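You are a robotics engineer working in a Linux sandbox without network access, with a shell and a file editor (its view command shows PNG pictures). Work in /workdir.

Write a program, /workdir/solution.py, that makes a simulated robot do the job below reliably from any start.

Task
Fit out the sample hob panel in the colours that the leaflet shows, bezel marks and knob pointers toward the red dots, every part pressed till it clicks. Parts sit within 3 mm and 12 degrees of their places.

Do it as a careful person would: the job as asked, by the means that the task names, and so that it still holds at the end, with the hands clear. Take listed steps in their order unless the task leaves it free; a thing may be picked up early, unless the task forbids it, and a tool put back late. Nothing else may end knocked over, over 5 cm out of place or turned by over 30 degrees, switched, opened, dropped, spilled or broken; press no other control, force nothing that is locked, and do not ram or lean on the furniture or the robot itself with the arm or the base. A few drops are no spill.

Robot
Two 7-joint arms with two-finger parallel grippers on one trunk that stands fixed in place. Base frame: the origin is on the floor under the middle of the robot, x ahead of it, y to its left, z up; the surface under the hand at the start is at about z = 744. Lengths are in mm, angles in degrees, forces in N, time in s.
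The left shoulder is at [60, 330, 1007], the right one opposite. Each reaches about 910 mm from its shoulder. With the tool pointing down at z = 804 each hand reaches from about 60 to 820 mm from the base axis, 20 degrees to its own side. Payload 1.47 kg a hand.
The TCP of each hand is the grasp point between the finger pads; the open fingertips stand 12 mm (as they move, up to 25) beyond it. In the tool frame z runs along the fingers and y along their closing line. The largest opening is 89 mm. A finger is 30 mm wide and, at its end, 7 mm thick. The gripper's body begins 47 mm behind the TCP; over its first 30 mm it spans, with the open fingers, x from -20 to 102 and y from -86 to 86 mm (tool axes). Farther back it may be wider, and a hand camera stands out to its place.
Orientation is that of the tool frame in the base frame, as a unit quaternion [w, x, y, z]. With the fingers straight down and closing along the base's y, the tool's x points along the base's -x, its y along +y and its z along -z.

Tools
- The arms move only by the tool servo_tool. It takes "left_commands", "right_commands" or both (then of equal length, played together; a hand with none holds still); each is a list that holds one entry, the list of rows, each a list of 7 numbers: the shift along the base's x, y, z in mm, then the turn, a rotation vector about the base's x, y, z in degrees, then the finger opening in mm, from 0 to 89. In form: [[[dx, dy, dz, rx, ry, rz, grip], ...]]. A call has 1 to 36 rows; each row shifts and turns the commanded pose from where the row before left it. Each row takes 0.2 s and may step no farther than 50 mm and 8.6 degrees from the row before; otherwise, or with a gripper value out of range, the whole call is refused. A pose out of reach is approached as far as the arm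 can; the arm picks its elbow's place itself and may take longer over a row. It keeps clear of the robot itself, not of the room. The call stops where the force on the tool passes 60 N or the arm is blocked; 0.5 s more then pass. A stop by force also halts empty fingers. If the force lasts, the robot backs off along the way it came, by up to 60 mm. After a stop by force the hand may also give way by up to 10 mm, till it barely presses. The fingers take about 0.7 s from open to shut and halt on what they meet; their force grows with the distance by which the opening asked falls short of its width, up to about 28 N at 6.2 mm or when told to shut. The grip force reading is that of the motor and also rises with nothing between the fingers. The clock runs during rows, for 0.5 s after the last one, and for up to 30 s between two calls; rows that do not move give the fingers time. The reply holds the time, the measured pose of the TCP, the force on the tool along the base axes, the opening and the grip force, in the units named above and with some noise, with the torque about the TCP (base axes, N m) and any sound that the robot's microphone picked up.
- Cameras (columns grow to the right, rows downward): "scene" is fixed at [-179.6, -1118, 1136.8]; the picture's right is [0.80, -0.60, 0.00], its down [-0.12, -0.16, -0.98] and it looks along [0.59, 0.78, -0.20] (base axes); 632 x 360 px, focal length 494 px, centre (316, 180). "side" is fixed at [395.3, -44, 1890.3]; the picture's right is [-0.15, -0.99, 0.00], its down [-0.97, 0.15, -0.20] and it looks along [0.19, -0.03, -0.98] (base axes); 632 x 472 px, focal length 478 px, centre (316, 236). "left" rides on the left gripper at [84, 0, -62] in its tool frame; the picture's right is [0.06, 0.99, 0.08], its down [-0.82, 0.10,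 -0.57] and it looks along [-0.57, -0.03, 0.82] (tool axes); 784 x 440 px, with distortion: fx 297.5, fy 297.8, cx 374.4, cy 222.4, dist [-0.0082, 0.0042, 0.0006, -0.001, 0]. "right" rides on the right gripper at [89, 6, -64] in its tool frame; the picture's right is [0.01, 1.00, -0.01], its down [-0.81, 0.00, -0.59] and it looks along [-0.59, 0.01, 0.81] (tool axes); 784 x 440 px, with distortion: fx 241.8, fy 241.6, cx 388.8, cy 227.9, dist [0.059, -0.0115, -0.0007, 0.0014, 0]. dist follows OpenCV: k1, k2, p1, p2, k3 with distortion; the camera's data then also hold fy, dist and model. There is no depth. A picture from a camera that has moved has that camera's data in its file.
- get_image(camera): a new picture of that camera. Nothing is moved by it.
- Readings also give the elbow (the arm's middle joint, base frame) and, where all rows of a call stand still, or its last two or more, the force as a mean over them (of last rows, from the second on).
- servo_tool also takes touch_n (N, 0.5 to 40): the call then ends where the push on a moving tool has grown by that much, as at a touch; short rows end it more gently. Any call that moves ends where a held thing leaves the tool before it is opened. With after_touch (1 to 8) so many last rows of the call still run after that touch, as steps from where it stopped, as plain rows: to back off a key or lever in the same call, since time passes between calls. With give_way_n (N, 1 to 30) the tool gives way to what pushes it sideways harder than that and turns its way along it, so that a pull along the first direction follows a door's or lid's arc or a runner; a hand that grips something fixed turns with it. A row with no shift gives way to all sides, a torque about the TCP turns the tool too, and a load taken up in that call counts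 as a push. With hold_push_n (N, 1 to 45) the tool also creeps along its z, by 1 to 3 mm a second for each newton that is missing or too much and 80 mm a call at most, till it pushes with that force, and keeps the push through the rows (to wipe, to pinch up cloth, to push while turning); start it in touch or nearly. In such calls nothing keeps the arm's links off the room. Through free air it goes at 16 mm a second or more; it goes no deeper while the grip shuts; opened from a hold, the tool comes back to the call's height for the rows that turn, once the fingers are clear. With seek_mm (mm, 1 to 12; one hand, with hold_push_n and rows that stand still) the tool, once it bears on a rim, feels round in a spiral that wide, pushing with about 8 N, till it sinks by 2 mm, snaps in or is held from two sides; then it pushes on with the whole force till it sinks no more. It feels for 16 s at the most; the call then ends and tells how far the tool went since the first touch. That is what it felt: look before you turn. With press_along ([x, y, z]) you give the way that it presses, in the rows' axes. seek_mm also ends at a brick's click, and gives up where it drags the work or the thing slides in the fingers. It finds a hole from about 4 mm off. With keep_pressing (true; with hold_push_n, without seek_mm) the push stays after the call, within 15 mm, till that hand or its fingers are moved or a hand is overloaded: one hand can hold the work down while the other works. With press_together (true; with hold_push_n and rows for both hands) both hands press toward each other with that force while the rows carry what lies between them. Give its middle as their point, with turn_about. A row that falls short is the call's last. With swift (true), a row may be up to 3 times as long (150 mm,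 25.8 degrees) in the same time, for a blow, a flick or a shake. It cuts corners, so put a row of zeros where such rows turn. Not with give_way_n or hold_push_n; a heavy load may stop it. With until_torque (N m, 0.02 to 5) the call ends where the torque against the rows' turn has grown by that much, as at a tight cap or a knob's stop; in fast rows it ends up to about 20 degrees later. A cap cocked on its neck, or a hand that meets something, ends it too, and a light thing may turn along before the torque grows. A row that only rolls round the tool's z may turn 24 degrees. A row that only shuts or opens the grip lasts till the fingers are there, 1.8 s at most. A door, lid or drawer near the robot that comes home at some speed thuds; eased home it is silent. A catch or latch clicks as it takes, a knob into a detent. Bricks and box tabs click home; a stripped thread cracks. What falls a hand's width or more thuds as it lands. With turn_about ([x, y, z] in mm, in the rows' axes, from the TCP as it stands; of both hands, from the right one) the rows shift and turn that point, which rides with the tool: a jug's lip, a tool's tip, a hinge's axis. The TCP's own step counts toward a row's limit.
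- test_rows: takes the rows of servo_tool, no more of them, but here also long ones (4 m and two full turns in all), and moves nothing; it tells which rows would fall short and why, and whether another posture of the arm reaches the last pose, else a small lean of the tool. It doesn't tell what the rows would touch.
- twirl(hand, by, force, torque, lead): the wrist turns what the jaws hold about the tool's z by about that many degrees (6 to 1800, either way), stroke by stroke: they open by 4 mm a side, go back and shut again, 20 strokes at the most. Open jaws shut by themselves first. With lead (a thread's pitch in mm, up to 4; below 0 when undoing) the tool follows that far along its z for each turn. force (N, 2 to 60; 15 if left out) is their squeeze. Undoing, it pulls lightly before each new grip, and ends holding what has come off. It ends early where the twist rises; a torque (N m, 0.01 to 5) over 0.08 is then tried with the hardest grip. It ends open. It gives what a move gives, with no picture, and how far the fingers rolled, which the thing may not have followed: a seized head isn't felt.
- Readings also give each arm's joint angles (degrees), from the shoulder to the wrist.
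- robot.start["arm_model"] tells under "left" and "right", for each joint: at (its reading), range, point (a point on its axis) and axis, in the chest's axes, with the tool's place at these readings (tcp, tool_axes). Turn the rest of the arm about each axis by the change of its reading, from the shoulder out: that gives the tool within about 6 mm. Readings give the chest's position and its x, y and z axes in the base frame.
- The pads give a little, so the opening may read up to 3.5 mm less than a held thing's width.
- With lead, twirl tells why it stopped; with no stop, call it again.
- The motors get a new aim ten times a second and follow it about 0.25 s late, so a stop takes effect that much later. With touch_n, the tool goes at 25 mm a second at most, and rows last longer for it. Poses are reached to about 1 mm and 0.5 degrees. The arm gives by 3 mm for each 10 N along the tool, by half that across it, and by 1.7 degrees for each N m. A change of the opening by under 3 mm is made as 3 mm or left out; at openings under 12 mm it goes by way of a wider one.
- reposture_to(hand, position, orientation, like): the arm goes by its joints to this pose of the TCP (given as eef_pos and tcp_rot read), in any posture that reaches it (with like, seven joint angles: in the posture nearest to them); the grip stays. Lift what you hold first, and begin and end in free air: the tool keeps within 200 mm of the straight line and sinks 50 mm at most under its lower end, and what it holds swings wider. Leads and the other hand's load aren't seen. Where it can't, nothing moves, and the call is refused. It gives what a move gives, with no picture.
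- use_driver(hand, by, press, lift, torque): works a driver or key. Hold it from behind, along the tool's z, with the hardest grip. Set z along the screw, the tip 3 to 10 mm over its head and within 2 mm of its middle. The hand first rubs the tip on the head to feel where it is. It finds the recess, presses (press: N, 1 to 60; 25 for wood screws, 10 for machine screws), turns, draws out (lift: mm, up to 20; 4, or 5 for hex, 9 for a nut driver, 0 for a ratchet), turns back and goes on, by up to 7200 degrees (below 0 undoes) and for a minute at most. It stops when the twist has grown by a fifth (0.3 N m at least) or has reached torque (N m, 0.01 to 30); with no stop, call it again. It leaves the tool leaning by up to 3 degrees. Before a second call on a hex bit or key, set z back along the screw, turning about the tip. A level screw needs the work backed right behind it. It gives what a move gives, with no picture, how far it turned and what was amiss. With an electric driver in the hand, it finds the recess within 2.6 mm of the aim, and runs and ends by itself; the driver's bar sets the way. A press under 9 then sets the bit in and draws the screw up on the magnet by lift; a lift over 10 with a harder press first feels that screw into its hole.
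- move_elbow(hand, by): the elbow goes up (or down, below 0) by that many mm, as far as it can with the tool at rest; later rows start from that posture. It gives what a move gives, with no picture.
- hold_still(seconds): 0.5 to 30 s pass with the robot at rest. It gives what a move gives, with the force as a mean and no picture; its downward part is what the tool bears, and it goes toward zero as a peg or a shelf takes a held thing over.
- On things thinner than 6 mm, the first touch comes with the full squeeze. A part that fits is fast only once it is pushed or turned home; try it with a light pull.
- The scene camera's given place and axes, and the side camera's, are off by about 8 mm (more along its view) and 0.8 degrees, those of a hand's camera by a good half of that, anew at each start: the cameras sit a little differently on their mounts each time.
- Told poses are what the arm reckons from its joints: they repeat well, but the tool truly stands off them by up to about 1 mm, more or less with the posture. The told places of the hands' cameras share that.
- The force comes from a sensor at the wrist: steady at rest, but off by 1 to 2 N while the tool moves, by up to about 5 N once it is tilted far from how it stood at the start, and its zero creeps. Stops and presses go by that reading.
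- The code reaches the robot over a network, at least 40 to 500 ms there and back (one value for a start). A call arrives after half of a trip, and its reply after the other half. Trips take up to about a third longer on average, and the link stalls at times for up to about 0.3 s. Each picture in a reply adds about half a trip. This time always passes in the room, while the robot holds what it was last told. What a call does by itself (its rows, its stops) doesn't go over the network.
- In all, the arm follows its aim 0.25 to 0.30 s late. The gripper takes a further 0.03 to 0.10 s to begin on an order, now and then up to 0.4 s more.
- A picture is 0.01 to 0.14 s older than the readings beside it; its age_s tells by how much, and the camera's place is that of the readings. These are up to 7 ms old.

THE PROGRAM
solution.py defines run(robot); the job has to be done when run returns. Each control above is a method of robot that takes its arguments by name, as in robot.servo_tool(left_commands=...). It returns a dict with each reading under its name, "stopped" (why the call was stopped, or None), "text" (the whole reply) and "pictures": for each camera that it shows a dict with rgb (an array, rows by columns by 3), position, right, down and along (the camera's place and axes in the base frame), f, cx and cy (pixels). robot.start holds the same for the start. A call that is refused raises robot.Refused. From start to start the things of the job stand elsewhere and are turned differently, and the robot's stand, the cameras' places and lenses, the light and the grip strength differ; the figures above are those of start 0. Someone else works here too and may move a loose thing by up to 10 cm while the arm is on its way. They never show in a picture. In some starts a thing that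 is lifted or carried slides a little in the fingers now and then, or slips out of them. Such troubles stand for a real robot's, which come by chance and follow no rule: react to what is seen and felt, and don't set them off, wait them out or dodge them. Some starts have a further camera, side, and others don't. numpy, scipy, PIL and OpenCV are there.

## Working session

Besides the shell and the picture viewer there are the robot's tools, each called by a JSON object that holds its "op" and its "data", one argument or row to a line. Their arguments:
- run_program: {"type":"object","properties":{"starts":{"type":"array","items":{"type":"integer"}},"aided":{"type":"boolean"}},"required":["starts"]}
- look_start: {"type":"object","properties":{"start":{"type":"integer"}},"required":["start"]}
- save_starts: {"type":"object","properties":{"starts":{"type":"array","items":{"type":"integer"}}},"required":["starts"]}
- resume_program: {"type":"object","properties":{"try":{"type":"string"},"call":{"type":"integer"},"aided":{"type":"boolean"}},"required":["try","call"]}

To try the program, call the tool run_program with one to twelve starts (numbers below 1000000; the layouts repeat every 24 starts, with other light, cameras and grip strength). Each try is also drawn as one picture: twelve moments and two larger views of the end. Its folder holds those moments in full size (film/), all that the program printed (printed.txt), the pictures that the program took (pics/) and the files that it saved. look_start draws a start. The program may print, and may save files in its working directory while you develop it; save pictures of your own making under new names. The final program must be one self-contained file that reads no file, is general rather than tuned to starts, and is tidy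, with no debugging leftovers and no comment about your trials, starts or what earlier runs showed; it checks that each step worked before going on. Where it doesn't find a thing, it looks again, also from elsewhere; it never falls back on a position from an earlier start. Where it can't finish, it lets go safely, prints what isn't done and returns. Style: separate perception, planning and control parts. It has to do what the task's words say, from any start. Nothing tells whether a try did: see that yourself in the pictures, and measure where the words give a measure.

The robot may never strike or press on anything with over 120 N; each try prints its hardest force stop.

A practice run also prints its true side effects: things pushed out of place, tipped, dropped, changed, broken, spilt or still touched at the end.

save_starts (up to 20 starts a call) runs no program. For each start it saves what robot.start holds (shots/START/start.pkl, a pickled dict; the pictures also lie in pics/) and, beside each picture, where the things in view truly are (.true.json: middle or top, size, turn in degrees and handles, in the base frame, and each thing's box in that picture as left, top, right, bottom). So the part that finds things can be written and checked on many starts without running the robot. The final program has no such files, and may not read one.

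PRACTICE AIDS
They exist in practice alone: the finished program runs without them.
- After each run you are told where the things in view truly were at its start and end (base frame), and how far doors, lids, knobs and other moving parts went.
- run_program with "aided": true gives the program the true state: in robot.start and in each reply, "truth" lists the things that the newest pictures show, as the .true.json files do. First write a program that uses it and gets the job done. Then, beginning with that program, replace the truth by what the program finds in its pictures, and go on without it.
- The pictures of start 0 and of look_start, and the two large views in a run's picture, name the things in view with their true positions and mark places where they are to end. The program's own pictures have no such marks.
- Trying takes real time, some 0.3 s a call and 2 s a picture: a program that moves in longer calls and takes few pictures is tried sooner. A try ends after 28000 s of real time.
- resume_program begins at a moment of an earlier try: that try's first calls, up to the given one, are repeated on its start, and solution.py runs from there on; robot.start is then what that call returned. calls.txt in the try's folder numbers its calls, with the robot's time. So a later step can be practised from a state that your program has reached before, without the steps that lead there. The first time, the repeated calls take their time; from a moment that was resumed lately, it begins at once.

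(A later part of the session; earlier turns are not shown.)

```bash
cd /workdir; cat src/10_head.py src/20_view.py src/30_panel.py
```

```text
"""Fits out the sample hob panel: bezels, knobs, centre caps, spark key and timer lens.

The file has five parts: the model of the robot and the kit, perception, planning, control
and the job itself. Lengths are in mm, angles in degrees, forces in N, places in the base frame.
"""

import copy
import functools
import itertools
import math
import time
from dataclasses import dataclass, field, replace

import cv2
import numpy as np
from scipy import ndimage
from scipy.optimize import least_squares, linear_sum_assignment, minimize
from scipy.spatial.transform import Rotation

# ======================================================================================
# Model: the robot, the kit and a little geometry
# ======================================================================================

UP = np.array([0.0, 0.0, 1.0])
SIDE = {"left": 1.0, "right": -1.0}
SHOULDER = {hand: np.array([60.0, 330.0 * side, 1007.0]) for hand, side in SIDE.items()}
ROUGH_TABLE_Z = 742.0
OPEN = 89.0

# The panel at scale 1. Its u runs from spindle 1 along the row, its v toward the red dots.
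PANEL_HEIGHT = 22.0
PANEL_U = (-55.0, 357.0)
PANEL_V = 46.0
SPINDLE_U = (0.0, 70.0, 140.0, 210.0)
SPINDLE_HEIGHT = 21.0
TIMER_U = 280.0
TIMER_FRAME = (30.0, 20.0, 4.5)  # half its length, half its width, its height
STUD_U = 332.0
STUD = (STUD_U, 4.0, 11.0)  # a post: its u, its radius and its height
BOSSES = [(u, 15.0, 8.0) for u in SPINDLE_U]
POSTS = [STUD, *BOSSES, *((u, 3.0, SPINDLE_HEIGHT) for u in SPINDLE_U)]
RED_DOTS = [(u, 35.55) for u in SPINDLE_U]
NUMERALS = [(-0.28, -36.66), (69.88, -36.42), (140.42, -36.18), (210.45, -36.06)]
PANEL_MARKS = np.array([(u, v, 0.0) for u, v in RED_DOTS + NUMERALS])

LEAFLET_SLOPE = 55.0
LEAFLET_HEIGHT = 275.0


@dataclass(frozen=True)
class Kind:
    """A sort of part, at scale 1."""

    name: str
    sections: tuple      # (radius, from height, to height); for the lens, half of its width
    grip_height: float   # of the fingertips over its foot
    top_grip: float      # how much of it a second hand takes, from its top
    seat_height: float   # of its foot over the panel's plate once it has clicked
    lead_in: float       # from meeting its seat's rim down to there
    rests: tuple         # the tilts at which it can lie on a level top
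    press_gap: float = 0.0  # finger opening that bears on its top
    length: float = 0.0  # of a part that isn't round
    pointed: bool = False

    @property
    def height(self):
        return self.sections[-1][2]

    @property
    def width(self):
        return 2 * self.sections[-1][0]

    @property
    def foot_width(self):
        return 2 * self.sections[0][0]

    @property
    def radius(self):
        return math.hypot(max(self.width, self.foot_width), self.length) / 2


BEZEL = Kind("bezel", ((27.0, 0.0, 9.0),), grip_height=1.0, top_grip=10.0, seat_height=0.0,
             lead_in=8.0, rests=(0, 90, 180), press_gap=30.0, pointed=True)
KNOB = Kind("knob", ((20.5, 0.0, 2.0), (16.5, 2.0, 25.8)), grip_height=7.0, top_grip=15.0,
            seat_height=9.0, lead_in=12.0, rests=(0, 90, 100, 180), pointed=True)
CAP = Kind("cap", ((10.0, 0.0, 7.0), (13.2, 7.0, 12.3)), grip_height=5.0, top_grip=5.0,
           seat_height=28.1, lead_in=6.7, rests=(0, 65, 90, 180))
KEY = Kind("spark key", ((11.0, 0.0, 17.2),), grip_height=3.0, top_grip=8.0, seat_height=0.0,
           lead_in=11.5, rests=(0, 90, 180))
LENS = Kind("timer lens", ((17.0, 0.0, 15.0),), grip_height=5.0, top_grip=11.0, seat_height=0.5,
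            lead_in=4.5, rests=(0, 90), length=52.0)
KNOB_POINTER = (20.3, 2.0)  # how far it stands out from the axis, and half its width
BEZEL_BORE = 15.3
CLICK_TRAVEL = 1.3  # a part rests that much higher in its seat until it is pressed

# Hue in degrees; None for the colours that have none.
KNOB_COLOURS = {"black": None, "white": None, "red": 3.0, "purple": 263.0}
CAP_COLOURS = {"white": None, "yellow": 51.0, "orange": 23.0, "blue": 221.0}


def wrap(angle, period=360.0):
    return (angle + period / 2) % period - period / 2


def heading(vector):
    return math.degrees(math.atan2(vector[1], vector[0]))


def direction(angle):
    """The level unit vector, or vectors, at a heading."""
    angle = np.radians(angle)
    return np.stack([np.cos(angle), np.sin(angle), np.zeros_like(angle)], axis=-1)


def turn(axis, angle):
    """The matrix of a turn about the base's "x", "y" or "z"."""
    first, second = {"x": (1, 2), "y": (2, 0), "z": (0, 1)}[axis]
    matrix = np.eye(3)
    matrix[first, first] = matrix[second, second] = math.cos(math.radians(angle))
    matrix[second, first] = math.sin(math.radians(angle))
    matrix[first, second] = -matrix[second, first]
    return matrix


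def turn_by(vector):
    return Rotation.from_rotvec(vector, degrees=True).as_matrix()


def turn_between(before, after):
    return Rotation.from_matrix(after @ before.T).as_rotvec(degrees=True)


def at_height(point, z):
    return np.array([point[0], point[1], z], float)


def level_distance(a, b):
    return math.hypot(a[0] - b[0], a[1] - b[1])


def box_corners(xs, ys, zs):
    return np.array(list(itertools.product(xs, ys, zs)), float)


def level_grid(xs, ys, z=0.0):
    """Points of a level plane, laid out as a picture: x along its rows, y down its columns."""
    x, y = np.meshgrid(xs, ys)
    return np.stack([x, y, np.full(x.shape, z)], axis=-1)


def rim(radius, z):
    return radius * direction(np.arange(0.0, 360.0, 10.0)) + z * UP


def post_points(u, radius, height):
    return np.vstack([rim(radius, 0.0), rim(radius, height)])[::3] + [u, 0.0, 0.0]


@functools.lru_cache(maxsize=None)
def pieces(kind):
    """The convex pieces of an upright part at scale 1, as points, with its foot at the origin."""
    if kind.length:
        return np.array([box_corners((-kind.length / 2, kind.length / 2), (-half, half), heights)
                         for half, *heights in kind.sections])
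    return np.array([np.vstack([rim(radius, low), rim(radius, high)])
                     for radius, low, high in kind.sections])


def tool_axes(yaw, lean=0.0):
    """The tool with its camera side at the heading yaw and its fingers leaning that way."""
    return turn("z", yaw) @ turn("y", -lean) @ np.diag([1.0, -1.0, -1.0])


def tip_length(gap):
    """How far the fingertips stand beyond the TCP; they swing on links of 55 mm."""
    return math.sqrt(55.0 ** 2 - (gap / 2 - 9.0) ** 2) - 30.0


def finger_points(gap, columns=2, depths=(0.0, 72.0)):
    """For each finger, a wedge, points on its faces in the tool frame, at depths from its tip."""
    x, depth, outer = box_corners(np.linspace(-15.0, 15.0, columns), depths, (0.0, 1.0)).T
    y = gap / 2 + outer * (7.2 + 0.4 * depth)
    return [np.column_stack([x, side * y, tip_length(gap) - depth]) for side in (-1.0, 1.0)]


@dataclass
class Panel:
    origin: np.ndarray  # the foot of spindle 1 on the plate
    yaw: float          # heading of u
    scale: float = 1.0  # of the whole kit

    def to_base(self, points):
        return self.origin + self.scale * np.asarray(points, float) @ turn("z", self.yaw).T

    def from_base(self, points):
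        return (np.asarray(points, float) - self.origin) @ turn("z", self.yaw) / self.scale

    @property
    def table_z(self):
        return self.origin[2] - self.scale * PANEL_HEIGHT

    @property
    def middle(self):
        return self.to_base([np.mean(PANEL_U), 0.0, 0.0])

    @property
    def dots_heading(self):
        return self.yaw + 90.0

    @property
    def body(self):
        return self.to_base(box_corners(PANEL_U, (-PANEL_V, PANEL_V), (-PANEL_HEIGHT, 0.0)))

    @property
    def plate(self):
        return self.body[1::2]

    @property
    def details(self):
        """Its dots, its numerals, its words and the key's stud, each by its corners."""
        marks = box_corners((-4.5, 4.5), (-5.5, 5.5), (0.0,)) + PANEL_MARKS[:, None]
        words = box_corners((TIMER_U - 26.0, PANEL_U[1]), (-43.0, -29.0), (0.0,))
        return [self.to_base(corners) for corners in (*marks, words, post_points(*STUD))]

    @property
    def bosses(self):
        return [self.to_base(post_points(*boss)) for boss in BOSSES]

    @property
    def black_pieces(self):
        """Its walls, its timer and its bosses, each by its corners."""
        edges = self.body.reshape(4, 2, 3)
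        walls = [np.vstack(edges[[a, b]]) for a, b in ((0, 1), (1, 3), (3, 2), (2, 0))]
        timer = box_corners((-1.0, 1.0), (-1.0, 1.0), (0.0, 1.0)) * TIMER_FRAME + [TIMER_U, 0.0, 0.0]
        return [*walls, self.to_base(timer), *self.bosses]


@dataclass
class Leaflet:
    foot: np.ndarray  # the middle of its lower edge
    yaw: float        # the heading in which it is read, left to right
    width: float

    @property
    def axes(self):
        """To the right, up the sheet and out of it."""
        return turn("z", self.yaw) @ turn("x", LEAFLET_SLOPE)

    def to_base(self, points):
        return self.foot + np.asarray(points, float) @ self.axes.T

    def from_base(self, points):
        return (np.asarray(points, float) - self.foot) @ self.axes

    @property
    def corners(self):
        """Of the sheet with a margin round it."""
        half, length = self.width / 2 + 12.0, LEAFLET_HEIGHT / math.sin(math.radians(LEAFLET_SLOPE))
        return self.to_base(box_corners((-half, half), (-4.0, length + 30.0), (0.0,)))

    @property
    def chart(self):
        """The middle of the drawing 'from above'."""
        return self.to_base([0.30 * self.width, 0.17 * self.width, 0.0])


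@dataclass(eq=False)
class Part:
    kind: Kind
    foot: np.ndarray     # the point under its middle, as low as it reaches
    colour: str = ""
    angle: float = None  # heading of its mark or long side; if it is tipped, of its top
    tilt: float = 0.0    # 0 when upright, 180 when upside down
    spin: float = 0.0    # of a tipped part about its own axis
    score: float = 0.0   # how well the pictures matched
    hue: float = None
    inspected: bool = False  # whether its pose comes from close views from several sides

    @property
    def name(self):
        return f"{self.colour} {self.kind.name}".strip()

    @property
    def tipped(self):
        return 0.0 < self.tilt < 180.0

    @property
    def axes(self):
        return turn("z", self.angle or 0.0) @ turn("y", self.tilt) @ turn("z", self.spin)

    @property
    def look(self):
        """The sort of surface that it shows to a camera."""
        looks = {"white": "ivory", "black": "dim", "blue": "cool", "purple": "cool"}
        return {BEZEL: "grey", KEY: "dim"}.get(self.kind) or looks.get(self.colour, "warm")

    def shape(self, scale):
        """Its convex pieces as it lies, from its middle."""
        return scale * (pieces(self.kind) - self.kind.height / 2 * UP) @ self.axes.T

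    def middle(self, scale):
        return self.foot - self.shape(scale)[..., 2].min() * UP


def overlap(a, b):
    """Whether two parts are too near each other to be both there."""
    return level_distance(a.foot, b.foot) < 0.4 * (a.kind.width + b.kind.width)


class Trouble(Exception):
    """A step did not work."""


class Gone(Trouble):
    """A part is no longer where it stood."""


# ======================================================================================
# Perception
# ======================================================================================


def ramp(values, zero, one):
    """A soft threshold: 0 at the first bound, 1 at the second."""
    return np.clip((values - zero) / (one - zero), 0.0, 1.0)


def disc(radius):
    size = 2 * int(round(radius)) + 1
    return cv2.getStructuringElement(cv2.MORPH_ELLIPSE, (size, size))


def hue_of(rgb):
    return float(cv2.cvtColor(np.float32([[rgb]]), cv2.COLOR_RGB2HSV)[0, 0, 0])


def fill_hull(mask, points, value=1):
    hull = cv2.convexHull(np.round(np.clip(points, -4000, 4000) * 16).astype(np.int32))
    cv2.fillConvexPoly(mask, hull, value, shift=4)


class View:
    """A picture of a hand camera, with the place of that camera and of its gripper."""

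    def __init__(self, picture, hand, gap, tcp=np.zeros(3), tool=np.eye(3)):
        """The TCP and the tool's axes are given in the camera's frame."""
        self.hand, self.gap = hand, gap
        self.rgb = np.asarray(picture["rgb"], np.float32)
        self.position = np.array(picture["position"], float)
        told = np.column_stack([picture["right"], picture["down"], picture["along"]])
        self.axes = Rotation.from_matrix(told).as_matrix()
        self.tcp, self.tool = self.position + self.axes @ tcp, self.axes @ tool
        self.focal = np.array([picture["f"], picture.get("fy", picture["f"])])
        self.centre = np.array([picture["cx"], picture["cy"]])
        self.distortion = np.array(picture.get("dist", np.zeros(5)), float)

    def corrected(self, mount_error, white=None):
        """The same picture with the camera shifted and turned on its mount and its cast removed."""
        view = copy.copy(self)
        view.position = self.position + self.axes @ mount_error[:3]
        view.axes = self.axes @ turn_by(mount_error[3:])
        if white is not None:
            view.rgb = self.rgb / np.asarray(white, np.float32)
        return view

    def project(self, points):
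        local = (np.asarray(points, float) - self.position) @ self.axes
        depth = np.maximum(local[..., 2], 1.0)
        x, y = local[..., 0] / depth, local[..., 1] / depth
        k1, k2, p1, p2, k3 = self.distortion
        r2 = x * x + y * y
        near = r2 < 4.5
        r2 = np.minimum(r2, 4.5)
        radial = 1 + r2 * (k1 + r2 * (k2 + r2 * k3))
        column = x * radial + near * (2 * p1 * x * y + p2 * (r2 + 2 * x * x))
        row = y * radial + near * (2 * p2 * x * y + p1 * (r2 + 2 * y * y))
        return np.stack([column, row], axis=-1) * self.focal + self.centre

    def sample(self, image, grid):
        """What an image of this view holds at a grid of points; zero outside of it."""
        pixels = np.clip(self.project(grid), -10, 4000).astype(np.float32)
        return cv2.remap(image, pixels, None, cv2.INTER_LINEAR)

    def cover(self, solids, margin):
        """1 where none of these convex solids, each given by its corners, is in the picture."""
        mask = np.zeros(self.rgb.shape[:2], np.uint8)
        steps = np.linspace(0.0, 1.0, 25)[:, None, None, None]
        for corners in solids:
            points = (corners[:, None] * steps + corners[None] * (1 - steps)).reshape(-1, 3)
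            local = (points - self.position) @ self.axes
            ahead = local[:, 2] > 0.2 * np.linalg.norm(local, axis=1)
            if ahead.sum() > 2:
                fill_hull(mask, self.project(points[ahead]))
        return 1.0 - cv2.dilate(mask, disc(margin)).astype(np.float32)

    def unhidden(self, margin=3):
        """1 where the gripper doesn't hide the room."""
        solids = finger_points(self.gap) + [box_corners((-40, 40), (-60, 60), (-110, -45))]
        return self.cover([self.tcp + corners @ self.tool.T for corners in solids], margin)


class Hues:
    """How much each pixel of a view looks like the green table or like one sort of surface."""

    def __init__(self, view, margin=3):
        self.seen = view.unhidden(margin)
        logs = np.log(cv2.GaussianBlur(view.rgb, (0, 0), 0.7) + 8.0)
        red, blue = logs[..., 0] - logs[..., 1], logs[..., 2] - logs[..., 1]
        level = logs.max(axis=-1)
        green = (red < -0.13) & (blue < 0.0) & (blue > red - 0.05) & (level > 3.9) & (self.seen > 0)
        if green.sum() < 2000:
            table_red, table_level = -0.3, np.median(level)
        else:
            table_red, table_level = np.median(red[green]), np.median(level[green])
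        level = level - table_level
        ungreen = ramp(red, 0.7 * table_red, 0.3 * table_red)
        self.level = level
        self.cool = ramp(blue, 0.06, 0.26)
        self.warm = ungreen * ramp(np.maximum(red, red - blue), 0.22, 0.38) * (1 - self.cool)
        self.red = ramp(red, 0.25, 0.6) * (red > blue)
        self.warm = np.maximum(self.warm, self.red)
        self.cool = self.cool * (1 - self.red)
        plain = (1 - self.warm) * (1 - self.cool)
        self.dark = ramp(level, -0.42, -0.72) * plain
        self.grey = ungreen * plain * (1 - self.dark)
        self.pale = self.grey * ramp(level, -0.3, -0.1)
        yellowish = ramp(cv2.GaussianBlur(red / 2 - blue, (0, 0), 1.3), 0.018, 0.036)
        self.ivory = self.grey * np.maximum(yellowish, 0.5 * (view.rgb.max(axis=-1) > 238))
        self.shadow = self.dark * (1 - ungreen) * ramp(level, -1.25, -1.0)
        self.table = (1 - ungreen) * (1 - self.cool) * (1 - self.dark)


def plan_view(views, layer, z, step):
    """The mean of one layer of the views' hues over a level plane, and that plane's points."""
    grid = level_grid(np.arange(260.0, 1150.0, step), np.arange(-900.0, 900.0, step), z)
    total = np.zeros(grid.shape[:2], np.float32)
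    weights = np.full(grid.shape[:2], 1e-6, np.float32)
    for view in views:
        hues = Hues(view, margin=14)
        steepness = (view.position[2] - z) / np.linalg.norm(grid - view.position, axis=-1)
        weight = view.sample(hues.seen, grid) * steepness ** 6
        total += weight * view.sample(layer(hues), grid)
        weights += weight
    return total / weights, grid


# ---- The panel, which also serves to calibrate the hand cameras ----------------------


def find_panel(views):
    """The panel's rough place: a pale plate with four dark bosses and a dark timer."""
    step, z = 4.0, ROUGH_TABLE_Z + PANEL_HEIGHT
    pale, grid = plan_view(views, lambda hues: hues.pale, z, step)
    span = np.arange(-60, 61) * step
    offsets, middle = level_grid(span, span), np.array([np.mean(PANEL_U), 0.0, 0.0])
    best_score, best = 0.45, None
    for yaw in np.arange(-180.0, 180.0, 2.5):
        u, v, _ = np.moveaxis(offsets @ turn("z", yaw) + middle, -1, 0)
        outside = np.maximum(np.abs(u - middle[0]) - np.ptp(PANEL_U) / 2, np.abs(v) - PANEL_V)
        to_boss = np.min([np.hypot(u - s, v) for s in SPINDLE_U], axis=0) - 14.0
        to_dark = np.minimum(to_boss, np.maximum(np.abs(u - TIMER_U) - 29.0, np.abs(v) - 19.0))
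        plate, dark = (outside < -3) & (to_dark > 3), to_dark < -2
        border = (outside > 4) & (outside < 20)
        kernel = plate / plate.sum() - 0.6 * dark / dark.sum() - 0.4 * border / border.sum()
        _, score, _, (column, row) = cv2.minMaxLoc(cv2.filter2D(pale, -1, kernel))
        if score > best_score:
            best_score, best = score, Panel(grid[row, column] - turn("z", yaw) @ middle, yaw)
    return best


def find_mark(view, panel, centre, is_dot, reach):
    """The middle, in the panel's frame, of a red dot or a numeral near a point of the plate."""
    step = 0.4
    span = np.arange(-reach, reach, step)
    grid = centre + level_grid(span, span)
    patch = view.sample(view.rgb, panel.to_base(grid))
    brightness = patch.mean(axis=-1)
    plate = np.percentile(brightness, 70)
    if plate < 60:
        return None
    if is_dot:
        ink = (patch[..., 0] - patch[..., 1]) / plate
        ink -= np.median(ink[brightness >= plate])
    else:
        ink = 1 - brightness / cv2.morphologyEx(brightness + 1, cv2.MORPH_CLOSE, disc(4 / step))
    blocked = cv2.morphologyEx(np.uint8(patch.max(axis=-1) < 0.4 * plate), cv2.MORPH_OPEN,
                               disc(2 / step))
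    blocked[[0, -1]] = blocked[:, [0, -1]] = 1
    blocked = cv2.dilate(blocked, disc(2)) > 0
    labels, count = ndimage.label(ink > 0.22)
    found = []
    for blob in (labels == label for label in range(1, count + 1)):
        extent = np.ptp(grid[blob], axis=0)[:2]
        low, high = ((5.5, 5.5), (10.0, 10.0)) if is_dot else ((5.0, 9.5), (10.5, 13.5))
        if np.all(extent > low) and np.all(extent < high) and not blocked[blob].any():
            weight = (ink - 0.2) * blob
            found.append((grid * weight[..., None]).sum(axis=(0, 1)) / weight.sum())
    return min(found, key=lambda point: np.linalg.norm(point - centre), default=None)


def find_marks(view, panel, reach):
    """The pixels of the panel's dots and numerals in a view, by their index in PANEL_MARKS."""
    found, shift = {}, np.zeros(3)
    for index, mark in enumerate(PANEL_MARKS):
        is_dot = index < len(RED_DOTS)
        if index == len(RED_DOTS) and found:
            shift = np.median([point - PANEL_MARKS[i] for i, point in found.items()], axis=0)
        ray = panel.to_base(mark) - view.position
        if -ray[2] > 0.45 * np.linalg.norm(ray):
            point = find_mark(view, panel, mark + shift, is_dot, reach if is_dot else 12.0)
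            if point is not None:
                found[index] = point
    return {index: view.project(panel.to_base(point)) for index, point in found.items()}


def calibrate(views, panel):
    """Fits the panel's place and scale and each camera's error on its mount to the views."""
    errors = {hand: np.zeros(6) for hand in SIDE}
    spread = np.tile([5.0, 5.0, 5.0, 0.5, 0.5, 0.5], 2)

    def unpack(x):
        return Panel(x[:3], x[3], x[4] / 100), dict(zip(SIDE, x[5:].reshape(2, 6)))

    def misses(x, sightings):
        trial, trial_errors = unpack(x)
        marks = trial.to_base(PANEL_MARKS)
        pixels = [view.corrected(trial_errors[view.hand]).project(marks[list(found)])
                  - list(found.values()) for view, found in sightings if found]
        return np.concatenate([*(p.ravel() for p in pixels), 0.3 * x[5:] / spread,
                               [0.03 * (x[4] - 100), 0.02 * (trial.table_z - ROUGH_TABLE_Z)]])

    for reach, tolerance in ((26.0, 2.0), (16.0, 0.5), (11.0, 0.3)):
        sightings = [(view, find_marks(view.corrected(errors[view.hand]), panel, reach))
                     for view in views]
        guess = np.concatenate([panel.origin, [panel.yaw, 100 * panel.scale], *errors.values()])
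        fit = least_squares(misses, guess, args=(sightings,), loss="soft_l1", f_scale=tolerance)
        panel, errors = unpack(fit.x)
    counts = {hand: sum(len(found) for view, found in sightings if view.hand == hand)
              for hand in SIDE}
    return panel, errors, counts, float(np.median(np.abs(fit.fun)))


def plate_tint(views, panel):
    """The colour cast of a camera, taken from the panel's grey plate."""
    spots = panel.to_base(level_grid([35.0, 105.0, 175.0], np.linspace(-36.0, 36.0, 9)))
    colours = np.concatenate([view.sample(view.rgb, spots).reshape(-1, 3) for view in views])
    colours = colours[(colours.min(axis=1) > 80) & (colours.max(axis=1) < 248)]
    if len(colours) < 10:
        return np.ones(3)
    return np.median(colours / colours.mean(axis=1, keepdims=True), axis=0)
```

```bash
cd /workdir; cat src/40_leaflet.py src/50_parts.py src/55_stray.py
```

```text
# ---- The leaflet ----------------------------------------------------------------------


def find_leaflet(views, panel):
    """The leaflet, by the edge on which its big pale sheet stands behind the panel."""
    step = 3.0
    pale, grid = plan_view(views, lambda hues: hues.pale, panel.table_z, step)
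    behind = panel.from_base(grid)[..., 1] * np.sign(direction(panel.dots_heading)[0]) > 90
    sheet = cv2.morphologyEx(np.uint8((pale > 0.5) & behind), cv2.MORPH_CLOSE, disc(1))
    sheet = cv2.morphologyEx(np.uint8(ndimage.binary_fill_holes(sheet)), cv2.MORPH_OPEN,
                             np.ones((25, 7), np.uint8))
    labels, count = ndimage.label(sheet)
    if not count:
        return None
    sheet = labels == 1 + np.argmax(np.bincount(labels.ravel())[1:])
    rows = np.flatnonzero(sheet.any(axis=1))
    front = grid[rows, sheet[rows].argmax(axis=1)]
    lines = [(a, np.cross(UP, b - a) / np.linalg.norm(b - a))
             for a, b in itertools.combinations(front[::8], 2)]
    if not lines:
        return None
    edge = front[max((np.abs((front - a) @ normal) < 5.0 for a, normal in lines), key=np.sum)]
    slope, offset = np.polyfit(edge[:, 1], edge[:, 0], 1)
    right, left = (np.array([slope * y + offset, y, panel.table_z]) for y in edge[[0, -1], 1])
    width = level_distance(left, right)
    return Leaflet((left + right) / 2, heading(right - left), width) if 340 < width < 540 else None


def find_chart(view, leaflet):
    """The leaflet's drawing of the panel from above, straightened to 2 pixels a panel's mm."""
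    step = 0.4
    grid = level_grid(np.arange(-130.0, 130.0, step), np.arange(-45.0, 45.0, step))
    sheet = view.sample(view.rgb, leaflet.chart + grid @ leaflet.axes.T)
    paper = np.percentile(sheet.reshape(-1, 3), 75, axis=0)
    ink = ndimage.binary_fill_holes(cv2.blur((sheet / paper).mean(axis=-1), (3, 3)) < 0.76)
    ink = cv2.morphologyEx(np.uint8(ink), cv2.MORPH_OPEN, np.ones((15, 15), np.uint8))
    for contour in cv2.findContours(ink, cv2.RETR_EXTERNAL, cv2.CHAIN_APPROX_NONE)[0]:
        box = cv2.boxPoints(cv2.minAreaRect(contour))
        corners = box[[np.argmax(box @ way) for way in ((-1, -1), (1, -1), (-1, 1))]]
        length, height = np.linalg.norm(corners[1:] - corners[0], axis=1)
        if (110.0 < length * step < 190.0 and 4.0 < length / height < 5.0
                and cv2.contourArea(contour) > 0.88 * length * height):
            size = int(2 * np.ptp(PANEL_U)), int(4 * PANEL_V)
            warp = cv2.getAffineTransform(corners, np.float32([(0, 0), (size[0], 0), (0, size[1])]))
            return cv2.warpAffine(np.float32(sheet / paper), warp, size)
    return None


def colour_misfits(rgb, colours):
    """How badly a printed colour fits each of the named ones."""
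    chroma = (1 - rgb.min() / rgb.max()) * direction(hue_of(rgb))
    return np.array([np.linalg.norm(chroma - (0.0 if hue is None else 0.6 * direction(hue)))
                     for hue in colours.values()])


def chart_misfits(chart):
    """For the knobs and for the caps, how badly each place of the chart fits each colour."""
    x, y, _ = np.moveaxis(level_grid(*[np.arange(-30.0, 30.1, 0.5)] * 2), -1, 0)
    radius = np.hypot(x, y)
    bezel = np.float32(np.exp(-(radius - 23.0) ** 2 / 3) - np.exp(-(radius - 26.5) ** 2 / 3))
    knobs, caps = [], []
    for u in SPINDLE_U:
        left = int(2 * (u - PANEL_U[0] - 38.0))
        near = chart[22:-22, left:left + 153]
        column, row = cv2.minMaxLoc(cv2.matchTemplate(near.mean(axis=-1), bezel, cv2.TM_CCOEFF))[3]
        drawing = near[row:row + len(y), column:column + len(x)]
        caps.append(colour_misfits(drawing[radius < 8.0].mean(axis=0), CAP_COLOURS))
        ring = drawing[(np.abs(radius - 17.0) < 1.5) & (y < 10.0)].mean(axis=0)
        pointer = drawing[(np.abs(x) < 1.6) & (np.abs(y - 17.0) < 2.0)].mean()
        # Black and white knobs both print grey from above; only the white one has a dark pointer.
        pale_pointer = np.clip(np.log(pointer / ring.mean()), -0.5, 0.5)
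        knobs.append(colour_misfits(ring, KNOB_COLOURS)
                     + [pale_pointer * (name == "white") for name in KNOB_COLOURS])
    return np.array([knobs, caps])


def best_order(misfits, colours):
    """The order of the colours that fits best, and its lead over the next best."""
    totals = sorted((misfits[range(len(order)), order].sum(), order)
                    for order in itertools.permutations(range(len(colours))))
    return [list(colours)[index] for index in totals[0][1]], totals[1][0] - totals[0][0]


# ---- The loose parts ------------------------------------------------------------------

GOOD_MATCH = 0.55
MARK_REDNESS = 0.035


class Patch:
    """A small square of a level plane as one view shows it, on which outlines can be drawn."""

    def __init__(self, view, centre, reach, step):
        self.view, self.centre, self.step = view, centre, step
        self.half = int(reach / step)
        span = np.arange(-self.half, self.half + 1) * step
        pixels = view.project(centre + level_grid(span, span))
        self.pixels = np.clip(pixels, -10, 4000).astype(np.float32)

    def sample(self, image):
        return cv2.remap(image, self.pixels, None, cv2.INTER_LINEAR)

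    def outline(self, points):
        """The mask of what a convex solid through these points covers."""
        rays = points - self.view.position
        hits = self.view.position + rays * (self.centre[2] - self.view.position[2]) / rays[:, 2:]
        mask = np.zeros(self.pixels.shape[:2], np.uint8)
        fill_hull(mask, (hits - self.centre)[:, :2] / self.step + self.half)
        return mask

    def around(self, mask, width):
        return cv2.dilate(mask, disc(width / self.step)) - mask

    def mean_under(self, mask, layer, seen, play):
        """The layer's mean under the mask for each shift within the play, and the share seen."""
        n = int(play / self.step)
        kernel = np.float32(mask[n:-n, n:-n])
        total = cv2.matchTemplate(layer * seen, kernel, cv2.TM_CCORR)
        count = cv2.matchTemplate(seen, kernel, cv2.TM_CCORR)
        return total / np.maximum(count, 1.0), count / max(kernel.sum(), 1.0)

    def best_shift(self, scores):
        """The best score and its shift, between the steps."""
        top = scores.max()
        row, column = ndimage.center_of_mass(np.maximum(scores - top + 0.015, 0.0))
        middle = scores.shape[0] // 2
        return float(top), np.array([column - middle, row - middle, 0.0]) * self.step


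def surface_layers(hues):
    """For each look that a part can have, how much each pixel fits it."""
    dim = hues.dark + hues.grey - hues.pale
    return {"grey": hues.grey, "ivory": hues.ivory, "dim": dim, "warm": hues.warm, "cool": hues.cool,
            "ringed": dim + hues.warm, "amber": hues.warm * (1 - hues.red * 0.4) + 0.8 * hues.pale}


LOOKS = {"grey": (BEZEL, KNOB, CAP), "dim": (KNOB,), "warm": (KNOB, CAP), "cool": (KNOB, CAP),
         "ringed": (KEY,), "amber": (LENS,)}


def top_circles(part, scale, radii):
    """Points on a part's top, a degree apart on circles round its axis."""
    circles = np.reshape(radii, (-1, 1, 1)) * direction(np.arange(360.0))
    return part.middle(scale) + scale * (circles + part.kind.height / 2 * UP) @ part.axes.T


def bezel_redness(view, part, scale):
    """For each degree round a bezel's top, how much redder it is than its surroundings."""
    rgb = view.sample(view.rgb, top_circles(part, scale, np.linspace(19.0, 24.5, 8)))
    redness = (rgb[..., 0] - rgb[..., 1]) / (rgb[..., 0] + 20.0)
    redness = ndimage.gaussian_filter1d(redness.mean(axis=0), 4, mode="wrap")
    return redness - ndimage.median_filter(redness, 75, mode="wrap")


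class PartFinder:
    """Matches the outlines of the kit's parts against one view."""

    def __init__(self, view, scale, hidden=()):
        self.view, self.scale = view, scale
        self.hues = Hues(view)
        self.layers = surface_layers(self.hues)
        self.seen = self.hues.seen * view.cover(hidden, 2)

    def blobs(self, look, grid, allowed, step):
        """The middles of the patches of one look that are wide enough to be a part."""
        mask = (self.view.sample(self.layers[look] * self.seen, grid) > 0.5) & allowed
        if look == "grey":
            mask = ndimage.binary_fill_holes(cv2.morphologyEx(np.uint8(mask), cv2.MORPH_CLOSE,
                                                              disc(2)))
        depth = cv2.GaussianBlur(cv2.distanceTransform(np.uint8(mask), cv2.DIST_L2, 5), (0, 0), 2)
        peaks = (depth == cv2.dilate(depth, disc(16 / step))) & (depth * step > 4.5)
        return grid[peaks & (depth * step < 40)]

    def match(self, kind, look, foot, angles, play, step):
        """The best place and turn of an upright part near a point, and its colour there."""
        scale = self.scale
        patch = Patch(self.view, foot + scale * kind.height * UP, 2.0 * kind.radius + 8 + play, step)
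        seen, layer = patch.sample(self.seen), patch.sample(self.layers[look])

        def outline(points):
            return patch.outline(foot + scale * points)

        def contrast(inside, outside, values):
            fill, share = patch.mean_under(inside, values, seen, play)
            spill, _ = patch.mean_under(outside, values, seen, play)
            return (fill - spill) * ramp(share, 0.3, 0.7)

        results = []
        for angle in angles:
            points = np.vstack(pieces(kind)) @ turn("z", angle).T
            inside = whole = outline(points)
            outside = patch.around(whole, 4.0)
            if kind in (BEZEL, LENS):
                inside = outline(points[points[:, 2] > kind.height / 2])
                outside = patch.around(inside, 4.0)
            if kind is BEZEL:
                bore = outline(rim(BEZEL_BORE, kind.height))
                inside, outside = inside - bore, outside + bore
            if kind is LENS:
                outside = patch.around(whole, 4.0)
            scores = contrast(inside, outside, layer)
            if kind is KEY:
                ring = outline(rim(7.3, kind.height)) - outline(rim(4.8, kind.height))
                marked = contrast(ring, whole - ring, patch.sample(self.hues.warm))
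                scores = (0.7 * scores + 0.4 * marked) * ramp(marked, 0.05, 0.25)
            results.append((*patch.best_shift(scores), angle, inside))
        score, shift, angle, inside = max(results, key=lambda result: result[0])
        weight = (inside * layer * seen)[..., None] + 1e-9
        colour = (patch.sample(self.view.rgb) * weight).sum(axis=(0, 1)) / weight.sum()
        return Part(kind, foot + shift, angle=angle, score=score), colour

    def identify(self, kind, look, foot, palette):
        """The part of this kind and look near a point, or None."""
        part, _ = self.match(kind, look, foot, np.arange(0.0, 180.0, 15.0) if kind.length else [0.0],
                             12.0, 1.2)
        if part.score < GOOD_MATCH - 0.12:
            return None
        angles = part.angle + np.arange(-9.0, 9.1, 1.5) if kind.length else [0.0]
        part, colour = self.match(kind, look, part.foot, angles, 3.0, 0.5)
        names = palette.get(kind, {})
        if names and look in ("grey", "dim"):
            part.colour = "white" if look == "grey" else "black"
        elif names:
            part.hue = hue_of(colour)
            part.colour = min((name for name in names if names[name] is not None),
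                              key=lambda name: abs(wrap(names[name] - part.hue)))
        return part if part.score >= GOOD_MATCH else None

    def find_all(self, table_z, on_table, palette):
        """All upright parts that the view shows well on the part of the table that is asked for."""
        step, height = 2.0, self.view.position[2] - table_z
        span = np.arange(-1.5 * height, 1.5 * height, step)
        grid = at_height(self.view.position, table_z + 12.0) + level_grid(span, span)
        allowed = on_table(grid) & (np.hypot(span[:, None], span) < 1.5 * height)
        candidates = [self.identify(kind, look, at_height(blob, table_z), palette)
                      for look, kinds in LOOKS.items()
                      for blob in self.blobs(look, grid, allowed, step) for kind in kinds]
        parts = []
        for part in sorted(filter(None, candidates), key=lambda p: -p.score - p.kind.radius / 100):
            if not any(overlap(part, other) for other in parts):
                parts.append(part)
        return [replace(part, angle=self.mark_angle(part)) if part.kind.pointed else part
                for part in parts if self.shows(part)]

    def shows(self, part):
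        """Whether the part's place and a margin round it lie in plain sight."""
        if level_distance(part.foot, self.view.position) > 1.3 * (self.view.position - part.foot)[2]:
            return False
        edge = part.foot + self.scale * rim(part.kind.radius + 4, part.kind.height / 2)
        return self.view.sample(self.hues.seen, edge[None]).mean() > 0.85

    def is_bare(self, part):
        """Whether the view shows nothing but table where the part should be."""
        inside = part.middle(self.scale) + 0.8 * part.shape(self.scale)
        bare = self.view.sample(self.hues.table * self.seen, inside)
        return self.shows(part) and bare.mean() > 0.85

    def mark_angle(self, part):
        return self.bezel_mark(part) if part.kind is BEZEL else self.knob_pointer(part)

    def bezel_mark(self, part):
        """The heading of the red triangle on a bezel's top, or None."""
        redness = bezel_redness(self.view, replace(part, angle=0.0), self.scale)
        return float(redness.argmax()) if redness.max() > MARK_REDNESS else None

    def knob_pointer(self, part):
        """The heading of a knob's pointer, which is dark on the white knob and else white."""
        patch = Patch(self.view, part.foot + self.scale * KNOB.height * UP, 44.0, 0.5)
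        if part.colour == "white":
            layer = ramp(self.hues.level, -0.1, -0.5) * (1 - self.hues.table)
        else:
            layer = self.hues.pale
        skirt, body = (patch.outline(part.foot + self.scale * piece) for piece in pieces(KNOB))
        on_green = patch.sample(self.hues.table)[patch.around(skirt | body, 4.0) > 0].mean() > 0.7
        evidence = patch.sample((layer - 0.3) * self.hues.seen) * (skirt | body | on_green)
        end, half = KNOB_POINTER
        rib = box_corners((KNOB.width / 2, end), (-half, half), (4.0, 26.4))
        tab = box_corners((14.0, end), (-half, half), (26.4,))
        toward_camera = heading(self.view.position - part.foot)
        angles, scores = np.arange(0.0, 360.0, 1.5), []
        for angle in angles:
            side, top = (patch.outline(part.foot + self.scale * corners @ turn("z", angle).T)
                         for corners in (rib, tab))
            if abs(wrap(angle - toward_camera)) > 90:
                side &= 1 - body
            scores.append((evidence * (side | top)).sum() + (evidence * top).sum())
        scores = ndimage.gaussian_filter1d(scores, 1.0, mode="wrap") * patch.step ** 2
        return float(angles[scores.argmax()]) if scores.max() > 2 else None


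# ---- A part that was dropped, and may lie anywhere and on any side --------------------


class StrayFinder:
    """Looks for one part in several views, by the pixels that have its look and nothing explains."""

    CROP = 181  # pixels across the piece of each view in which a pose is fitted

    def __init__(self, views, world, wanted):
        self.views, self.world, self.wanted = views, world, wanted
        self.hues = [Hues(view) for view in views]
        self.evidence = [self._evidence(view, hues) for view, hues in zip(views, self.hues)]

    def _evidence(self, view, hues):
        """Up to 1 where a pixel speaks for the part, down to -1 where against it."""
        world, look = self.world, self.wanted.look
        layer = surface_layers(hues)["ringed" if self.wanted.kind is KEY else look] * (1 - hues.shadow)
        seen = hues.seen * view.cover(world.lookalikes(look), 3)
        if self.wanted.kind is BEZEL:
            off_plate = view.cover([world.panel.plate], 2)
            layer = layer * np.maximum(off_plate, self._outlined(view, off_plate))
        if self.wanted.kind is LENS:
            seen = seen * (1 - hues.pale * view.cover([world.panel.plate], 2))  # glare
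        # A thing that is known may stand in front of the part.
        may_hide = 1 - view.cover([world.panel.body, *world.solids(world.things())], 1)
        doubt = np.maximum(0.8 * may_hide, 0.6 * hues.shadow)
        return np.float32((np.maximum(2 * layer, doubt) - 1) * seen)

    def _outlined(self, view, off_plate):
        """What stands out from the grey plate by its edges alone."""
        panel = self.world.panel
        level = np.log(view.rgb + 8.0).mean(axis=-1)
        detail = cv2.GaussianBlur(level, (0, 0), 1.0) - cv2.GaussianBlur(level, (0, 0), 3.0)
        known = panel.black_pieces + panel.details + self.world.lookalikes("grey")
        plain = view.cover(known, 8) * view.unhidden(8) * (1 - off_plate)
        edges = (np.hypot(*np.gradient(detail)) > 0.015) * plain
        off_bosses = view.cover(panel.bosses, 3)
        reach = 8.0 * view.focal[0] / (view.position - panel.origin)[2]
        edges = np.uint8(np.maximum(edges, 1 - off_bosses))
        return cv2.erode(cv2.dilate(edges, disc(reach)), disc(reach + 3)) * off_bosses

    def places(self, centre, reach):
        """Where, round a point, the views agree on something of the part's size; the best first."""
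        step, world = 2.0, self.world
        span = np.arange(-reach, reach, step)
        spot = np.float32(disc(0.8 * world.scale * self.wanted.kind.width / 2 / step))
        found = []
        for height in np.arange(10.0, 75.0, 10.0):
            grid = at_height(centre, world.table_z + height) + level_grid(span, span)
            votes = np.array([view.sample(evidence, grid)
                              for view, evidence in zip(self.views, self.evidence)])
            votes = votes.sum(axis=0) / (np.abs(votes).sum(axis=0) + 1.0)
            votes = cv2.filter2D(np.maximum(votes, 0.0), -1, spot / spot.sum())
            peaks = (votes == cv2.dilate(votes, disc(20 / step))) & (votes > 0.1)
            found += [(vote, point) for vote, point in zip(votes[peaks], grid[peaks])
                      if world.on_table(point)
                      and (height < 30.0 or world.clearance(point[None])[0] < 25.0)]
        places = []
        for _, point in sorted(found, key=lambda item: level_distance(item[1], centre) / 1200 - item[0]):
            if all(level_distance(point, other) > 35.0 for other in places):
                places.append(point)
        return places

    def _silhouette(self, view, corner, part):
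        mask = np.zeros((self.CROP, self.CROP), np.uint8)
        middle, shape = part.middle(self.world.scale), part.shape(self.world.scale)
        if part.kind is BEZEL:
            # Its mirror-like wall can't be told from the table, so only one face counts.
            face = np.split(shape[0], 2)[int(part.axes[:, 2] @ (view.position - middle) > 0)] + middle
            bore = face + (face.mean(axis=0) - face) * (1 - BEZEL_BORE / BEZEL.radius)
            fill_hull(mask, view.project(face) - corner)
            fill_hull(mask, view.project(bore) - corner, 0)
        else:
            for piece in view.project(middle + shape):
                fill_hull(mask, piece - corner)
        return mask

    def _print_on_top(self, part):
        """How much speaks for a bezel's mark or the key's ring being on this end of it."""
        scale, total = self.world.scale, 0.0
        for view, hues in zip(self.views, self.hues):
            ray = view.position - part.middle(scale)
            if part.kind is BEZEL:
                sign = bezel_redness(view, part, scale).max() / MARK_REDNESS
            else:
                sign = view.sample(hues.warm, top_circles(part, scale, range(1, 10))).mean() / 0.12
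            total += (min(sign, 2.0) - 1.0) * ramp(part.axes[:, 2] @ ray / np.linalg.norm(ray), 0.1, 0.6)
        return total

    def _right_way_round(self, part):
        """A part whose ends have one outline, turned as its print says; and how much says so."""
        ends = [part, replace(part, tilt=part.tilt + 180.0)]
        if part.kind in (BEZEL, KEY):
            return max(((end, self._print_on_top(end)) for end in ends), key=lambda end: end[1])
        return ends[int(part.kind is LENS and part.axes[2, 2] < 0.0)], 0.0

    def _settled(self, part):
        """The part laid flat and on the table if it nearly is so, with its mark's heading."""
        scale, table_z = self.world.scale, self.world.table_z
        middle, axes = part.middle(scale), part.axes
        tilt = math.degrees(math.acos(np.clip(axes[2, 2], -1.0, 1.0)))
        if abs(wrap(tilt, 180.0)) < 170.0 / part.kind.radius:
            part = replace(part, angle=heading(axes[:, 0]), tilt=180.0 * (tilt > 90.0), spin=0.0)
        else:
            part = replace(part, angle=heading(axes[:, 2]), tilt=tilt,
                           spin=heading(axes[2] * [-1.0, 1.0, 0.0]))
        foot = middle + part.shape(scale)[..., 2].min() * UP
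        part.foot = at_height(foot, table_z) if foot[2] < table_z + 3.0 else foot
        if part.kind.pointed and not part.tilt:
            marks = [PartFinder(view, scale).mark_angle(part) for view in self.views]
            part.angle = heading(sum((direction(mark) for mark in marks if mark is not None), UP))
        return part

    def pose(self, place):
        """The part near a place, in the pose whose silhouettes fit the views best."""
        world, size, is_round = self.world, self.CROP, not self.wanted.kind.length
        corners = [np.round(view.project(place)) - size // 2 for view in self.views]
        crops = np.array([cv2.warpAffine(evidence, np.column_stack([np.eye(2), -corner]), (size, size))
                          for evidence, corner in zip(self.evidence, corners)])
        area = sum(np.pi * (view.focal[0] * world.scale * self.wanted.kind.width / 2
                            / np.linalg.norm(view.position - place)) ** 2 for view in self.views)

        def posed(x):
            part = replace(self.wanted, angle=4 * x[3], tilt=4 * x[4], spin=4 * x[5])
            part.foot = place + x[:3] + part.shape(world.scale)[..., 2].min() * UP
            return part

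        def silhouettes(part):
            return [self._silhouette(view, corner, part) for view, corner in zip(self.views, corners)]

        def misfit(x):
            part = posed(x)
            sunk = max(world.table_z - 1.0 - part.foot[2], 0.0)
            return 0.02 * sunk - (crops * silhouettes(part)).sum() / area

        def improve(x, free, step, tries):
            ways = np.eye(6)[free]
            simplex = step * np.vstack([np.zeros(len(free)), np.eye(len(free))])
            fit = minimize(lambda y: misfit(x + y @ ways), simplex[0], method="Nelder-Mead",
                           options={"initial_simplex": simplex, "maxfev": tries})
            return x + fit.x @ ways

        def fit_from(tilt, floor=None):
            """The best pose at a tilt on a level floor, or without a floor, at about that tilt."""
            angles = (0,) if is_round and not tilt % 180 else range(0, 360, 45)
            spins = (0,) if is_round or not tilt else (0, 90)
            seeds = box_corners(angles, (tilt,), spins) @ np.eye(6)[3:] / 4
            shifts, turns = [0, 1, 2], [3, 4] if is_round else [3, 4, 5]
            if floor is not None:
                seeds[:, 2] = [floor - posed(seed).foot[2] for seed in seeds]
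                shifts, turns = [0, 1], [3]
            rough = sorted((improve(seed, shifts, 5.0, 30) for seed in seeds), key=misfit)
            finer = min((improve(x, shifts + turns, 4.0, 120) for x in rough[:2]), key=misfit)
            best = improve(finer, shifts + turns, 1.5, 120)
            gap = world.gap_round(posed(best))
            # Any other pose than one of rest needs something to lean on.
            doubt = max(-gap - 2.0, 0.0) + (4.0 + max(gap - 2.0, 0.0)) * (floor is None)
            part, printed = self._right_way_round(posed(best))
            return misfit(best) + 0.012 * doubt - 0.06 * max(printed, 0.0), part

        floors = [world.table_z, world.panel.origin[2]][:1 + world.near_panel(place, 12.0)]
        fits = [fit_from(*rest) for rest in itertools.product(self.wanted.kind.rests, floors)]
        if world.clearance(place[None])[0] < self.wanted.kind.radius + 15.0:
            fits += [fit_from(tilt) for tilt in (10, 60, 95, 135, 170)]
        for part in world.loosely_seated(self.wanted):
            if level_distance(part.foot, place) < 25.0:
                fits.append((-(crops * silhouettes(part)).sum() / area - 0.04, part))
        _, part = min(fits, key=lambda fit: fit[0])
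        inside = np.array(silhouettes(part)) > 0
        around = ndimage.binary_dilation(inside, disc(6)[None]) & ~inside
        fill, spill = (np.maximum(crops[mask], 0).sum() / (np.abs(crops[mask]).sum() + 0.1 * area)
                       for mask in (inside, around))
        return self._settled(replace(part, score=float(fill - spill)))
```

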